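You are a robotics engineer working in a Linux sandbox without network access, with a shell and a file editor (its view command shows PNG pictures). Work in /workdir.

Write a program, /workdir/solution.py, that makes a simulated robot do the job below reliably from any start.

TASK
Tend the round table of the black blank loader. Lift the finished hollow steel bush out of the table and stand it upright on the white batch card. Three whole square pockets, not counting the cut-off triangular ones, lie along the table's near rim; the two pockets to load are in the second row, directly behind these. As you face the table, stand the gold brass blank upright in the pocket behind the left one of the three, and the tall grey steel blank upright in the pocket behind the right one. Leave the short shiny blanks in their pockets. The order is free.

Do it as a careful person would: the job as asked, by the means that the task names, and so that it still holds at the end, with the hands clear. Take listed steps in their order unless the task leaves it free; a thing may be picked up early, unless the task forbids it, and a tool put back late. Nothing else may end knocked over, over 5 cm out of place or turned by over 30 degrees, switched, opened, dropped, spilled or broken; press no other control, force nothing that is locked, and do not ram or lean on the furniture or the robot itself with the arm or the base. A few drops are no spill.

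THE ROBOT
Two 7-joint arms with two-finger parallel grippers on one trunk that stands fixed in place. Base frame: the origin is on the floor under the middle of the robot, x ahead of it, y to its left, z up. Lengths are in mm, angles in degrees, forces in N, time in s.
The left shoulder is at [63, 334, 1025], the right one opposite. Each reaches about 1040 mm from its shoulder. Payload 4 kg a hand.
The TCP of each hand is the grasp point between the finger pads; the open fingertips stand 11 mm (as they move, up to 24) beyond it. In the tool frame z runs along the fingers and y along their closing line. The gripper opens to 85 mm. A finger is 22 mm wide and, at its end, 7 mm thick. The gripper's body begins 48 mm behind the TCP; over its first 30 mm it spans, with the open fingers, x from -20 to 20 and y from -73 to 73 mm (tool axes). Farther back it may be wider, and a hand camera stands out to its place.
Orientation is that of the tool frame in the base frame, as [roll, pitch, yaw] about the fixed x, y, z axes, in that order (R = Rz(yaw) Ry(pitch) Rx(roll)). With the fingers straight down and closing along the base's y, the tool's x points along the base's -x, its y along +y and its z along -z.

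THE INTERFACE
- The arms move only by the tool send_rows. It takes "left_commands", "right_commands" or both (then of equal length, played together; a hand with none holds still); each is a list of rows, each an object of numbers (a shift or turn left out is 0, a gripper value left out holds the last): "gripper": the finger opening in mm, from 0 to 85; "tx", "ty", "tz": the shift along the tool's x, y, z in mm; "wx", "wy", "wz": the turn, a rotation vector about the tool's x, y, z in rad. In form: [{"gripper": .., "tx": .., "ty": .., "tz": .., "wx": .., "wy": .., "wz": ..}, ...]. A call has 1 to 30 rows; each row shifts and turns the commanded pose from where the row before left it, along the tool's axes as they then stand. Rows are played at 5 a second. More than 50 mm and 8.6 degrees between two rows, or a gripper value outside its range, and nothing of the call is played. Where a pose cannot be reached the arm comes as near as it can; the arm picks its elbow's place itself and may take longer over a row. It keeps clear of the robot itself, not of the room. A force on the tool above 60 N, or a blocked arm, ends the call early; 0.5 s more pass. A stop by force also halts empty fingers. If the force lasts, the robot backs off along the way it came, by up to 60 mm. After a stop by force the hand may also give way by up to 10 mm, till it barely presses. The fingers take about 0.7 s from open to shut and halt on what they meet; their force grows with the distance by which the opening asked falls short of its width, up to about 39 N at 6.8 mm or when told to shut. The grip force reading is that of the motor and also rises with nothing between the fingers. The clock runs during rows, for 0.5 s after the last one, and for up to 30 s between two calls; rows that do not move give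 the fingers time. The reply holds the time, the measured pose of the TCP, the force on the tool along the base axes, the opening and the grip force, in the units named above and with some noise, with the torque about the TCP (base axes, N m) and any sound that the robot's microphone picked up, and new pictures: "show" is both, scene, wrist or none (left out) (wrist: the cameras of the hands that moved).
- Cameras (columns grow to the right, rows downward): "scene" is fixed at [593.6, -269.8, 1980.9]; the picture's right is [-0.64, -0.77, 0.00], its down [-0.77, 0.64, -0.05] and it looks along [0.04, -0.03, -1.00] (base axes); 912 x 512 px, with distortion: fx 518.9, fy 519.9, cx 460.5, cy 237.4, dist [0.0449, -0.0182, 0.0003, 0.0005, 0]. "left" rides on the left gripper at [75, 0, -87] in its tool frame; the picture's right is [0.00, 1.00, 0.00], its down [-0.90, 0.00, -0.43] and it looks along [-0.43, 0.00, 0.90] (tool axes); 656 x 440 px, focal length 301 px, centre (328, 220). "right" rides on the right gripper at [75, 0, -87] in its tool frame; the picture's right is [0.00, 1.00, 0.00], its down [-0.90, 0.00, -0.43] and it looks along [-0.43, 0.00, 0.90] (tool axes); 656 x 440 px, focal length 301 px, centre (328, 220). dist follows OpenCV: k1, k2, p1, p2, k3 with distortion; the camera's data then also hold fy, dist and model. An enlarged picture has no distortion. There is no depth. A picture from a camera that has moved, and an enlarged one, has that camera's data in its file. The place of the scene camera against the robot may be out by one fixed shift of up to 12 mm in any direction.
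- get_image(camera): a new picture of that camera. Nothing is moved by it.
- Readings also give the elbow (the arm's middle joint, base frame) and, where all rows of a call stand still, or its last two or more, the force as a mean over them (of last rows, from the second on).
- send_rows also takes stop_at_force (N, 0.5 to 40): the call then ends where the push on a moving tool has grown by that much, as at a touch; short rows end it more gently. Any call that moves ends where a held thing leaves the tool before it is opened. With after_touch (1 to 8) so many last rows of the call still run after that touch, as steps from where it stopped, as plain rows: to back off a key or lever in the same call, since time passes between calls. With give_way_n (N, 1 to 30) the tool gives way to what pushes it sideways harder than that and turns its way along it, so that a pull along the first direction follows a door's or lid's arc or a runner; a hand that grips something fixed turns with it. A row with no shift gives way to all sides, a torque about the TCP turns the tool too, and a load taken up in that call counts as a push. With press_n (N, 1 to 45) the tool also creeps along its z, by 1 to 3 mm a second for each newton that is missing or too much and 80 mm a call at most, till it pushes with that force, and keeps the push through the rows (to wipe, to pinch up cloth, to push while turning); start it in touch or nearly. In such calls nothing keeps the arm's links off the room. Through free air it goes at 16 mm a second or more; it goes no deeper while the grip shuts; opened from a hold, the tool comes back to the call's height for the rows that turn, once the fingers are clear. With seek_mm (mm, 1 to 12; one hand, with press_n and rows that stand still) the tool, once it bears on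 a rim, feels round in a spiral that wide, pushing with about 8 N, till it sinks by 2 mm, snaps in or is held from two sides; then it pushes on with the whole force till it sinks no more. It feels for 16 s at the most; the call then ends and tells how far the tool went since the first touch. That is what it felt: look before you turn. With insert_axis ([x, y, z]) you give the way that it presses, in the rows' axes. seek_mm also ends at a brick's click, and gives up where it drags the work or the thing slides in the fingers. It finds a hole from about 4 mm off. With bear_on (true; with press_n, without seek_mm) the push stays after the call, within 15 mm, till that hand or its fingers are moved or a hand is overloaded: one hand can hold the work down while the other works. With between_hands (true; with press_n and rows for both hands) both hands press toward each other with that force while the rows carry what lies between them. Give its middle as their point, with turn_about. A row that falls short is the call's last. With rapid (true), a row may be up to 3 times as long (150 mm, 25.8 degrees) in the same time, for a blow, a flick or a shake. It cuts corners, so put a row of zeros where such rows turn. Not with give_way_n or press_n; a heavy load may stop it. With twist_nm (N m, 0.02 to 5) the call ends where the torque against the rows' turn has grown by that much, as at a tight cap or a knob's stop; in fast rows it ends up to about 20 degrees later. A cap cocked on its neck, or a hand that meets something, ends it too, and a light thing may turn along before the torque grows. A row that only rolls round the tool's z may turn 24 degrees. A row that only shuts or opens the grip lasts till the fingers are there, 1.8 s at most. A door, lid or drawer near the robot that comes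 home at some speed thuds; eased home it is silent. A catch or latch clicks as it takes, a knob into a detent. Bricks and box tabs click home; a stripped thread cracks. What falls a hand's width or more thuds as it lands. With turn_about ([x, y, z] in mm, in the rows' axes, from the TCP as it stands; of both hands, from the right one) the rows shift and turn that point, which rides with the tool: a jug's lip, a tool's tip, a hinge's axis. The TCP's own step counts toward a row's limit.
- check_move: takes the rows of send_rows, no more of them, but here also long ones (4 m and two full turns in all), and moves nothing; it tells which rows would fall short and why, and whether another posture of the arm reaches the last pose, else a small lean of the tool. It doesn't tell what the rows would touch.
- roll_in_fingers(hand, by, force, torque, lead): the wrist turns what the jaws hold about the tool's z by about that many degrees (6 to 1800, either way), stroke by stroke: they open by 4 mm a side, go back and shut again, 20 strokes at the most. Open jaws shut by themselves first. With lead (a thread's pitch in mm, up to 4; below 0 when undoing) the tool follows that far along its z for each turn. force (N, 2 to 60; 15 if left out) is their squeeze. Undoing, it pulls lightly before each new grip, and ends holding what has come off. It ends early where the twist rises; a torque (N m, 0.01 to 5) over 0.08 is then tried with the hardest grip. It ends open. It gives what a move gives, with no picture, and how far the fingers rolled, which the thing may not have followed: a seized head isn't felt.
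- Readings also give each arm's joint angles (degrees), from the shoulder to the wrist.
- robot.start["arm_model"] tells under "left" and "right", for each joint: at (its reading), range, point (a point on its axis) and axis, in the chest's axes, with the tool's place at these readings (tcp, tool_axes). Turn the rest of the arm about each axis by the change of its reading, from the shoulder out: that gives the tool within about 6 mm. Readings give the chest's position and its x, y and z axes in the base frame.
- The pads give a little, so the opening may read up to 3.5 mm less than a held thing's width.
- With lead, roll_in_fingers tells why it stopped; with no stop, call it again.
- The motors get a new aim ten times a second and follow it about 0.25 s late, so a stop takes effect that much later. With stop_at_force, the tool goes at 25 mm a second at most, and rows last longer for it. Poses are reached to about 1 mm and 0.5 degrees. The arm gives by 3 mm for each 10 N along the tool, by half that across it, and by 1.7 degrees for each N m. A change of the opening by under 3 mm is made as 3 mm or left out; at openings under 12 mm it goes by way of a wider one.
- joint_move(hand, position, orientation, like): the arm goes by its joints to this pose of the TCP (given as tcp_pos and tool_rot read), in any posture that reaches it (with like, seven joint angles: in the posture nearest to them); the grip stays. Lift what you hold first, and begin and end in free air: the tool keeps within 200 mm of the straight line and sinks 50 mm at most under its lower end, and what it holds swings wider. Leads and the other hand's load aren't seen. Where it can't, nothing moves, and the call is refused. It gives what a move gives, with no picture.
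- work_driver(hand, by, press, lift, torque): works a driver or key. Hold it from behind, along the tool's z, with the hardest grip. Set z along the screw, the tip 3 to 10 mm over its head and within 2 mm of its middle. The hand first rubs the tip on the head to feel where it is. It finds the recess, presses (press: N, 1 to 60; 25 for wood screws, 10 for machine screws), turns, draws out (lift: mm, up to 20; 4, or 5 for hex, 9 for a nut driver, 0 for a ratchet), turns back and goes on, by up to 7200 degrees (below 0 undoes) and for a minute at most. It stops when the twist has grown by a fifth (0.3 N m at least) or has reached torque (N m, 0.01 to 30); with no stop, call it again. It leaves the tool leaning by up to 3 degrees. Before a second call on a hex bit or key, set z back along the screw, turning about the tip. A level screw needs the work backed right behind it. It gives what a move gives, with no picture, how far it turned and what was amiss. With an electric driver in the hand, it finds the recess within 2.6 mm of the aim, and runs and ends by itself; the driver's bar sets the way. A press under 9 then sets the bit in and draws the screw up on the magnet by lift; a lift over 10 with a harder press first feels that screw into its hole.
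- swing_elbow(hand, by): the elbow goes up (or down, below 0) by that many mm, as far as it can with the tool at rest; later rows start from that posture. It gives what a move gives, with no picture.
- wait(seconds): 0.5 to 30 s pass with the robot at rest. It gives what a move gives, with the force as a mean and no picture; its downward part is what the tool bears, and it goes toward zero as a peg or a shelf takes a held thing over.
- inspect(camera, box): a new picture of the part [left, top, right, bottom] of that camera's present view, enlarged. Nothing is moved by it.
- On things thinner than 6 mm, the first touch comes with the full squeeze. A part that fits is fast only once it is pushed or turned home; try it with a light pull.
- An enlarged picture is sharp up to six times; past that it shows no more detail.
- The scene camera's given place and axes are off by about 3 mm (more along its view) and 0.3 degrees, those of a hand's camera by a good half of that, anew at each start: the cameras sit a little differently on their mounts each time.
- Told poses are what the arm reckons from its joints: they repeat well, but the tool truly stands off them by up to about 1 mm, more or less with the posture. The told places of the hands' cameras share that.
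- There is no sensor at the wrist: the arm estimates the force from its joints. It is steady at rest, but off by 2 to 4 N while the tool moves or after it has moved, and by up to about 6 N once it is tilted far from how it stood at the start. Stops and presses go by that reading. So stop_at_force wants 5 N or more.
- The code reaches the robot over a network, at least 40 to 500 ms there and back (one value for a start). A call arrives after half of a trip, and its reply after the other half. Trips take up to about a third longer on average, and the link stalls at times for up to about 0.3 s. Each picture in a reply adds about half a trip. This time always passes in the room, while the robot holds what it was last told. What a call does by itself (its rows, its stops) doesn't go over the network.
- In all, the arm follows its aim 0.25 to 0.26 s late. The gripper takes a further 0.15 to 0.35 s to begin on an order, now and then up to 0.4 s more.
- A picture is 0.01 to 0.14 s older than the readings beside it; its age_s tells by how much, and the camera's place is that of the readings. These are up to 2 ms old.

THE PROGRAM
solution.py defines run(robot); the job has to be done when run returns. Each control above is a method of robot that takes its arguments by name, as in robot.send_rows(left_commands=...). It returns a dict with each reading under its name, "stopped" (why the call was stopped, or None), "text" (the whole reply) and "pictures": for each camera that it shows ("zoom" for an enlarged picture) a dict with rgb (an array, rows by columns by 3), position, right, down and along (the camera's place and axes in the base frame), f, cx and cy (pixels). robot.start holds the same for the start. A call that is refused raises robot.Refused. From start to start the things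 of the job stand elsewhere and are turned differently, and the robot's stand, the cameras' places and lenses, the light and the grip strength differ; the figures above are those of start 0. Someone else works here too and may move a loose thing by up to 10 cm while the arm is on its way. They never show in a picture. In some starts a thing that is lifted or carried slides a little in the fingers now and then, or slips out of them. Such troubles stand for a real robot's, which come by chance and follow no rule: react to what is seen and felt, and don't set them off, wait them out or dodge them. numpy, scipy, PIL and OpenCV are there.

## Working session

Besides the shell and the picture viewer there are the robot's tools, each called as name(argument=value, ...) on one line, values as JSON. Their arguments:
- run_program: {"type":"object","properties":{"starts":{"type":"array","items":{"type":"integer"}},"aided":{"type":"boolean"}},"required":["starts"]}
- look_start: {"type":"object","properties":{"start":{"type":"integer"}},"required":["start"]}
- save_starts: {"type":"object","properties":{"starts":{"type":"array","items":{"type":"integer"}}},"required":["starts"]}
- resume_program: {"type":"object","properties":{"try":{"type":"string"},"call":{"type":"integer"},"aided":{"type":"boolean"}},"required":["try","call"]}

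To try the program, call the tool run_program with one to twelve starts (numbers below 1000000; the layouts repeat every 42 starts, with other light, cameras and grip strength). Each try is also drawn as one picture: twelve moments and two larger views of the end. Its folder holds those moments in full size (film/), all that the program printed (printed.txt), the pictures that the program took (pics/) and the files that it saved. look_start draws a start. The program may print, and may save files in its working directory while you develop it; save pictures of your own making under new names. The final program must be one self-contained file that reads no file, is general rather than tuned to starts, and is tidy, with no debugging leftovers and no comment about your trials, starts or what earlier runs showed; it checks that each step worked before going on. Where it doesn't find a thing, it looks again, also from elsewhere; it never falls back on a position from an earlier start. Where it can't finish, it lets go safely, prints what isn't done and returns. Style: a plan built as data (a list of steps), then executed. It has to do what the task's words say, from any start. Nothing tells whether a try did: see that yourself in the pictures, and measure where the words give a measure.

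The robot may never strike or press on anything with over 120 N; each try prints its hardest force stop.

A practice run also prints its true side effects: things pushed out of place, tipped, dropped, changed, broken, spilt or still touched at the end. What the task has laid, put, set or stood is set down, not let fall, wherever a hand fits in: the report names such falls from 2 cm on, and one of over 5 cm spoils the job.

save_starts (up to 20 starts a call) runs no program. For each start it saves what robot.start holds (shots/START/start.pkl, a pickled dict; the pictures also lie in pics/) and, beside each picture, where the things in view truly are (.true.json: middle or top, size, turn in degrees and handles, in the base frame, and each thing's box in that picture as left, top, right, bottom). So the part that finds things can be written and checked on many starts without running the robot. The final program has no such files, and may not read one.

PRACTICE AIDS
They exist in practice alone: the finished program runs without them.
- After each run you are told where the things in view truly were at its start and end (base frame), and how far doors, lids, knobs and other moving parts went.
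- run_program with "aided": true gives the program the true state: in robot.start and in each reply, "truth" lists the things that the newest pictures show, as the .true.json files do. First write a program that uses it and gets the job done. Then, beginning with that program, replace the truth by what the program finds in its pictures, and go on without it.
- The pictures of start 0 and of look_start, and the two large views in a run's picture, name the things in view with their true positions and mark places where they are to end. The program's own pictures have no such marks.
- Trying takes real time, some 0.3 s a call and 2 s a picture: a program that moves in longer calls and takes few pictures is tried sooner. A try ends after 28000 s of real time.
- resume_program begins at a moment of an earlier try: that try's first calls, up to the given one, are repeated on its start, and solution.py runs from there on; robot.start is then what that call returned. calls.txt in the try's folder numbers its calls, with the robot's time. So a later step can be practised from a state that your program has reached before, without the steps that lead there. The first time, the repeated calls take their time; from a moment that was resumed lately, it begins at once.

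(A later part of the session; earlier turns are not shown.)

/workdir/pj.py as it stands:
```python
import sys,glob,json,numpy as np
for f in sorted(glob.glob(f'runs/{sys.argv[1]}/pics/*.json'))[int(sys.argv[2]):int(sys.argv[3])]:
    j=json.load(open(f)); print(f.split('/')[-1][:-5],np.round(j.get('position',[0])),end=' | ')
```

View /workdir/runs/021_start4241/film.png

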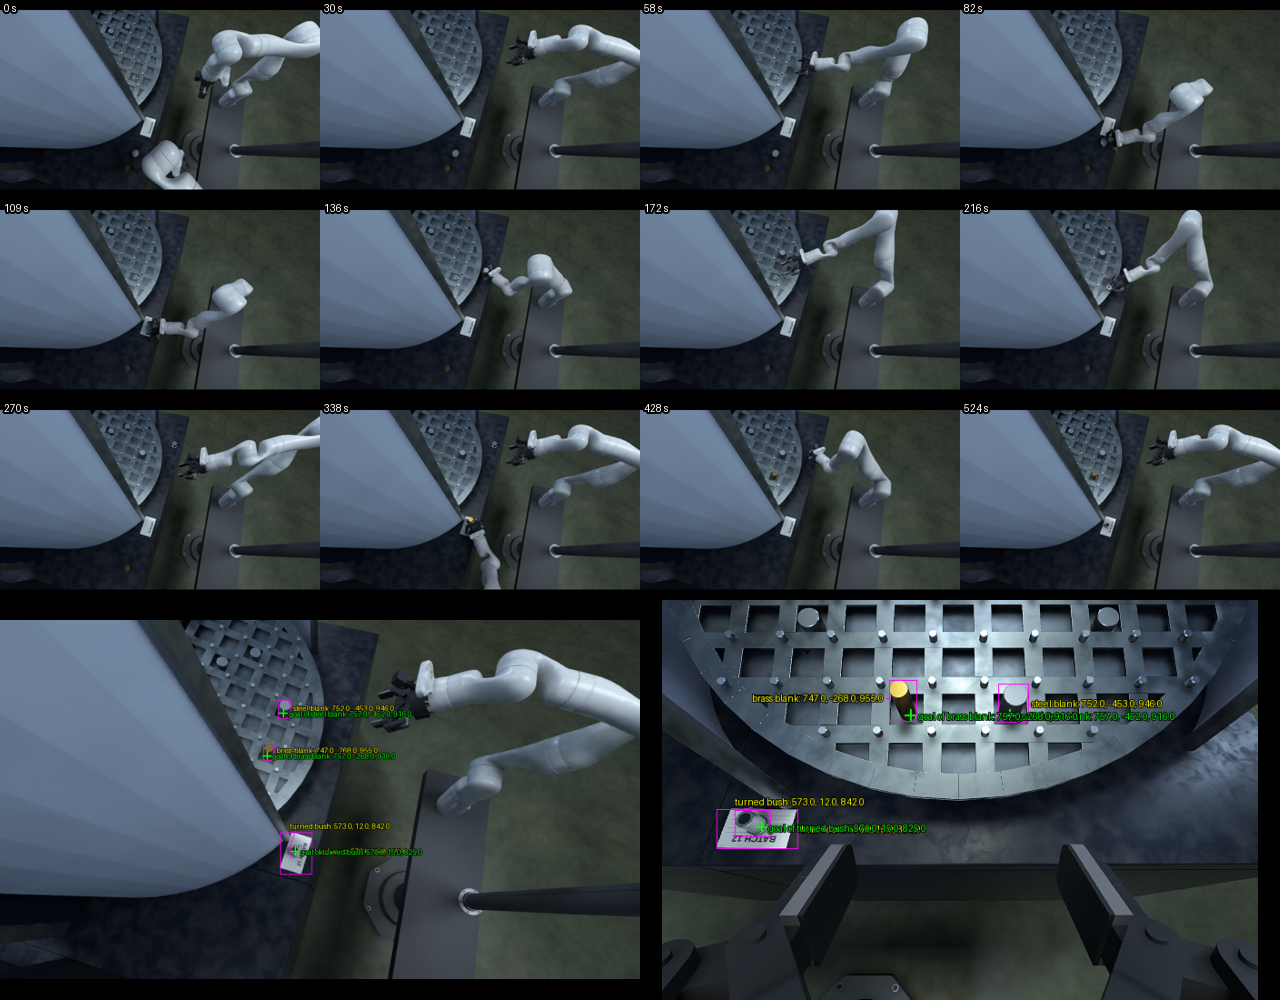

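```bash
cd /workdir && python pj.py 021_start4241 0 200; echo; echo; python pj.py 021_start4240 0 200
```

```text
000_left [ 354.  166. 1227.] | 000_right [ 247. -194. 1277.] | 000_scene [ 431.  155. 1899.] | 011_right [ 402. -359. 1313.] | 013_right [ 556. -360. 1191.] | 014_right [ 555. -360. 1191.] | 020_left [ 486.  263. 1201.] | 030_right [ 498.  157. 1052.] | 033_right [524. 170. 999.] | 035_right [555. 186. 975.] | 038_right [556. 186. 976.] | 040_right [558. 185. 985.] | 043_right [525. 109. 985.] | 045_right [525.  72. 986.] | 047_right [525.  42. 984.] | 050_right [523.  15. 988.] | 052_right [522.  14. 988.] | 056_right [ 464.   -5. 1064.] | 059_right [ 464.   15. 1051.] | 061_right [490.  18. 998.] | 064_right [526.  24. 975.] | 066_right [526.  25. 975.] | 069_right [530.  26. 985.] | 071_right [524.  -1. 985.] | 073_right [524. -32. 985.] | 076_right [524. -51. 984.] | 078_right [ 524. -105.  985.] | 080_right [ 526. -182.  984.] | 083_right [ 527. -267.  984.] | 085_right [ 529. -353.  984.] | 088_right [ 530. -383.  985.] | 090_right [ 529. -383. 1004.] | 093_right [ 556. -383. 1048.] | 096_right [ 609. -399. 1063.] | 098_right [ 628. -418. 1068.] | 101_right [ 663. -432. 1078.] | 103_right [ 686. -432. 1084.] | 105_right [ 693. -432. 1057.] | 109_right [ 633. -396. 1117.] | 115_right [ 625. -323. 1118.] | 117_right [ 645. -309. 1069.] | 120_right [ 676. -287. 1053.] | 123_right [ 615. -321. 1116.] | 126_right [ 642. -305. 1069.] | 128_right [ 676. -286. 1054.] | 130_right [ 676. -286. 1055.] | 132_right [ 690. -287. 1061.] | 135_right [ 684. -286. 1083.] | 137_right [ 662. -286. 1077.] | 139_right [ 626. -271. 1067.] | 141_right [ 608. -252. 1063.] | 144_right [ 568. -242. 1052.] | 147_right [ 528. -242.  994.] | 149_right [ 528. -242.  985.] | 151_right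 [ 526. -330.  984.] | 154_right [ 524. -416.  984.] | 156_right [ 520. -500.  984.] | 158_right [ 519. -582.  984.] | 160_right [ 519. -662.  984.] | 162_right [ 519. -677.  984.] | 165_right [ 519. -677.  974.] | 168_right [ 459. -664. 1052.] | 174_right [ 533.  220. 1040.] | 184_right [ 554. -358. 1190.] | 188_left [ 486.  261. 1201.] | 195_left [ 522.  368. 1037.] | 197_left [543. 348. 987.] | 199_left [570. 321. 968.] | 201_left [570. 322. 968.] | 204_left [570. 321. 978.] | 206_left [528. 258. 978.] | 208_left [528. 169. 978.] | 210_left [528. 139. 978.] | 212_left [527. 109. 977.] | 214_left [526.  79. 978.] | 216_left [526.  49. 977.] | 219_left [524.  18. 978.] | 221_left [520. -15. 978.] | 223_left [518. -78. 977.] | 225_left [ 517. -166.  978.] | 227_left [ 517. -189.  978.] | 229_left [ 517. -189. 1008.] | 232_left [ 559. -190. 1043.] | 235_left [ 604. -201. 1056.] | 237_left [ 620. -217. 1060.] | 239_left [ 653. -235. 1068.] | 241_left [ 676. -235. 1075.] | 243_left [ 683. -236. 1050.] | 246_left [ 623. -192. 1101.] | 260_right [ 494. -605. 1039.] | 262_right [ 513. -627.  985.] | 264_right [ 536. -653.  961.] | 266_right [ 535. -653.  962.] | 268_right [ 536. -657.  972.] | 271_right [ 533. -568.  972.] | 273_right [ 533. -568.  972.] | 276_right [ 493. -520. 1048.] | 278_right [ 503. -514. 1038.] | 280_right [ 519. -538.  985.] | 282_right [ 539. -566.  962.] | 284_right [ 539. -566.  962.] | 287_right [ 540. -568.  972.] | 289_right [ 533. -482.  971.] | 291_right [ 528. -397.  971.] | 293_right [ 529. -308.  971.] | 295_right [ 525. -225.  971.] | 297_right [ 522. -144.  971.] | 299_right [520. -78. 972.] | 301_right [522. -50. 972.] | 303_right [522. -21. 972.] | 306_right [531.   5. 971.] | 308_right [537.  10. 972.] | 310_right [537.  10. 967.] | 313_right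 [ 474.    4. 1044.] | 321_right [ 555. -358. 1190.] | 326_left [ 487.  262. 1201.] | 

000_left [ 261.  170. 1282.] | 000_right [ 234. -575. 1292.] | 000_scene [ 295.  -57. 2033.] | 008_right [ 402. -361. 1313.] | 010_right [ 555. -304. 1191.] | 011_right [ 555. -304. 1192.] | 016_left [ 489.  315. 1202.] | 019_left [ 563.  435. 1151.] | 029_right [ 488.  193. 1052.] | 032_right [514. 206. 999.] | 034_right [545. 222. 975.] | 037_right [545. 223. 976.] | 039_right [543. 224. 985.] | 041_right [525. 156. 986.] | 044_right [528. 158. 991.] | 046_right [528. 129. 991.] | 048_right [529.  99. 991.] | 051_right [528.  72. 990.] | 053_right [525.  48. 991.] | 055_right [525.  18. 990.] | 058_right [525. -27. 990.] | 060_right [ 523. -105.  990.] | 063_right [ 524. -186.  992.] | 065_right [ 524. -186.  992.] | 069_right [ 468. -162. 1071.] | 071_right [ 464. -150. 1051.] | 074_right [ 489. -163.  998.] | 076_right [ 520. -178.  974.] | 078_right [ 520. -178.  975.] | 081_right [ 521. -178.  985.] | 083_right [ 524. -261.  987.] | 085_right [ 524. -261.  987.] | 089_right [ 468. -231. 1063.] | 091_right [ 470. -219. 1051.] | 094_right [ 492. -235.  998.] | 096_right [ 520. -255.  975.] | 098_right [ 520. -256.  975.] | 101_right [ 521. -256.  984.] | 103_right [ 524. -332.  986.] | 105_right [ 524. -332. 1005.] | 109_right [ 550. -330. 1048.] | 111_right [ 604. -348. 1062.] | 113_right [ 623. -367. 1067.] | 116_right [ 658. -382. 1077.] | 118_right [ 680. -382. 1082.] | 120_right [ 687. -381. 1058.] | 124_right [ 623. -350. 1119.] | 127_right [ 600. -212. 1111.] | 129_right [ 629. -215. 1066.] | 132_right [ 669. -215. 1051.] | 134_right [ 669. -214. 1052.] | 136_right [ 683. -215. 1058.] | 139_right [ 677. -215. 1081.] | 141_right [ 655. -214. 1075.] | 143_right [ 620. -201. 1066.]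 | 145_right [ 602. -182. 1061.] | 148_right [ 561. -166. 1049.] | 151_right [ 521. -159.  994.] | 153_right [ 521. -159.  984.] | 155_right [ 524. -240.  985.] | 158_right [ 525. -328.  984.] | 160_right [ 529. -412.  984.] | 162_right [ 530. -500.  984.] | 164_right [ 532. -587.  985.] | 166_right [ 533. -602.  985.] | 169_right [ 532. -602.  974.] | 172_right [ 498. -549. 1051.] | 182_left [ 461.  498. 1038.] | 184_left [483. 478. 988.] | 186_left [516. 458. 968.] | 189_left [516. 458. 968.] | 191_left [519. 464. 978.] | 193_left [520. 381. 978.] | 195_left [526. 298. 979.] | 197_left [526. 298. 979.] | 200_left [ 483.  350. 1047.] | 203_left [ 481.  366. 1038.] | 205_left [498. 341. 987.] | 207_left [520. 310. 968.] | 209_left [520. 310. 968.] | 211_left [519. 311. 977.] | 214_left [529. 225. 978.] | 216_left [529. 218. 979.] | 218_left [530. 188. 979.] | 220_left [528. 158. 978.] | 222_left [528. 128. 978.] | 224_left [528.  98. 978.] | 226_left [528.  69. 978.] | 228_left [518.  -1. 978.] | 231_left [518. -91. 982.] | 233_left [517. -90. 981.] | 236_left [ 466.  -48. 1051.] | 238_left [ 466.  -48. 1037.] | 240_left [489. -66. 987.] | 243_left [518. -91. 968.] | 245_left [518. -91. 968.] | 247_left [517. -89. 979.] | 249_left [ 517. -134.  979.] | 251_left [ 516. -134. 1008.] | 254_left [ 558. -136. 1043.] | 257_left [ 605. -147. 1054.] | 259_left [ 620. -164. 1059.] | 261_left [ 654. -181. 1068.] | 263_left [ 675. -182. 1074.] | 265_left [ 682. -182. 1049.] | 268_left [ 624. -138. 1102.] | 276_right [ 498. -549. 1038.] | 279_right [ 514. -572.  984.] | 281_right [ 533. -600.  960.] | 283_right [ 533. -601.  961.] | 285_right [ 533. -599.  971.] | 287_right [ 533. -599.  971.] | 290_right [ 499. -548. 1048.] | 292_right [ 502. -549. 1038.] | 295_right [ 517. -572.  984.]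 | 297_right [ 536. -600.  962.] | 299_right [ 536. -601.  962.] | 301_right [ 537. -602.  972.] | 303_right [ 533. -514.  972.] | 305_right [ 529. -428.  972.] | 307_right [ 527. -341.  971.] | 309_right [ 526. -345.  975.] | 311_right [ 526. -258.  974.] | 314_right [ 524. -174.  975.] | 316_right [522. -93. 975.] | 318_right [524. -93. 971.] | 321_right [ 461.  -88. 1050.] | 323_right [ 458.  -84. 1038.] | 325_right [485. -87. 986.] | 327_right [519. -91. 962.] | 329_right [519. -91. 963.] | 332_right [520. -91. 972.] | 334_right [522. -19. 972.] | 336_right [524.   7. 972.] | 338_right [524.  36. 971.] | 340_right [530.  63. 971.] | 342_right [541.  72. 972.] | 344_right [542.  73. 965.] | 347_right [ 483.   47. 1042.] | 355_right [ 554. -306. 1190.] | 360_left [ 489.  315. 1202.] | 
```

```bash
cd /workdir && python - <<'E'
import cv2,numpy as np
I=[cv2.imread(f'runs/021_start4241/pics/{n}.png') for n in ('047_right','050_right','020_left','188_left')]
cv2.imwrite('v/b.png',np.vstack([np.hstack(I[:2]),np.hstack(I[2:])]))
E
cmp sol.py solution.py && echo same; tail -14 solution.py
```

```text
same
            with suppress(Trouble, self.robot.Refused):
                self.park(arm)


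def run(robot):
    job = Job(robot)
    try:
        job.execute(PLAN)
    except (Trouble, robot.Refused) as trouble:
        print(f"Giving up: {trouble}")
    job.stand_clear()
    for step in PLAN:
        if not step.makes_way_for and not job.holds(step):
            print(f"Not done: {step.part.name} to the {step.place}")
```

View /workdir/v/b.png

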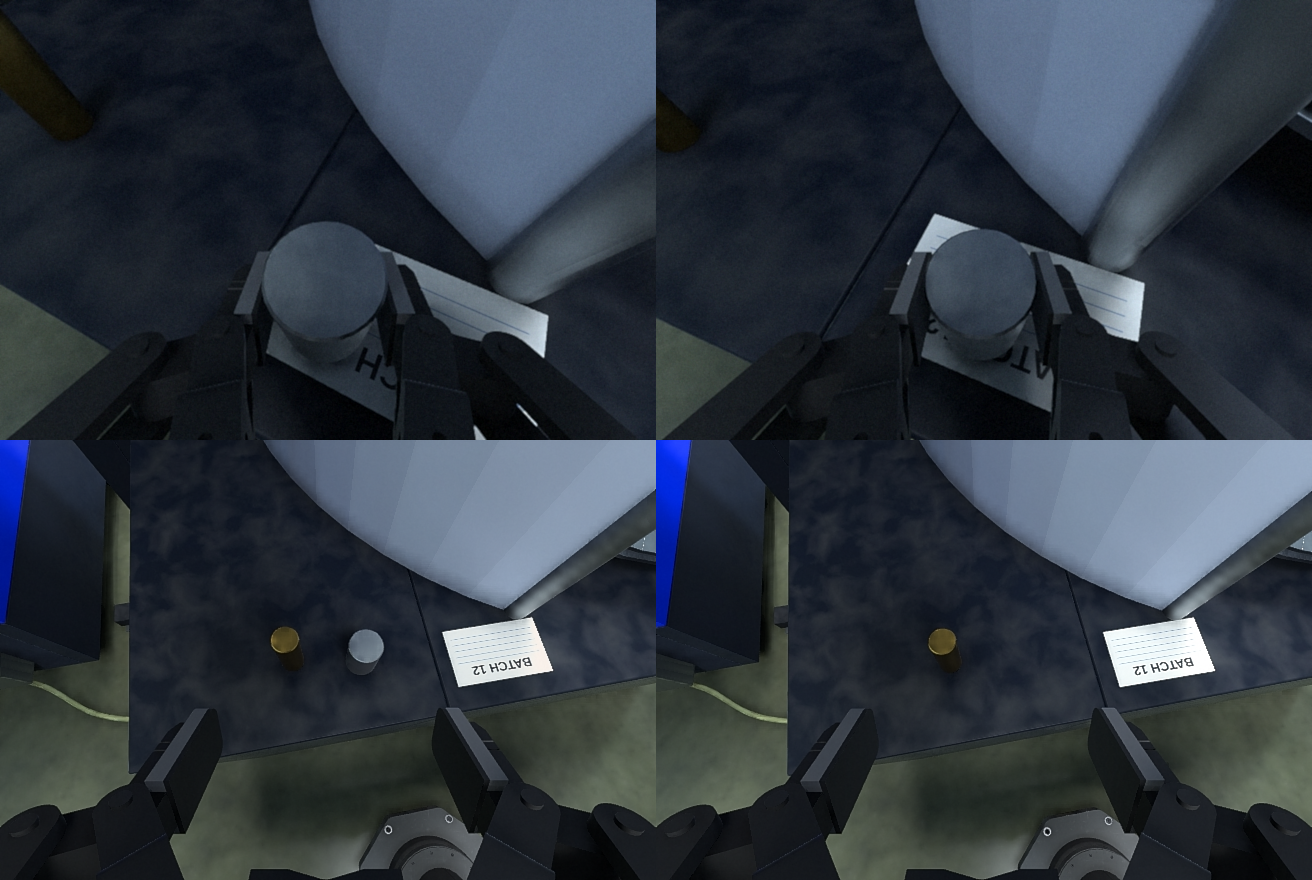

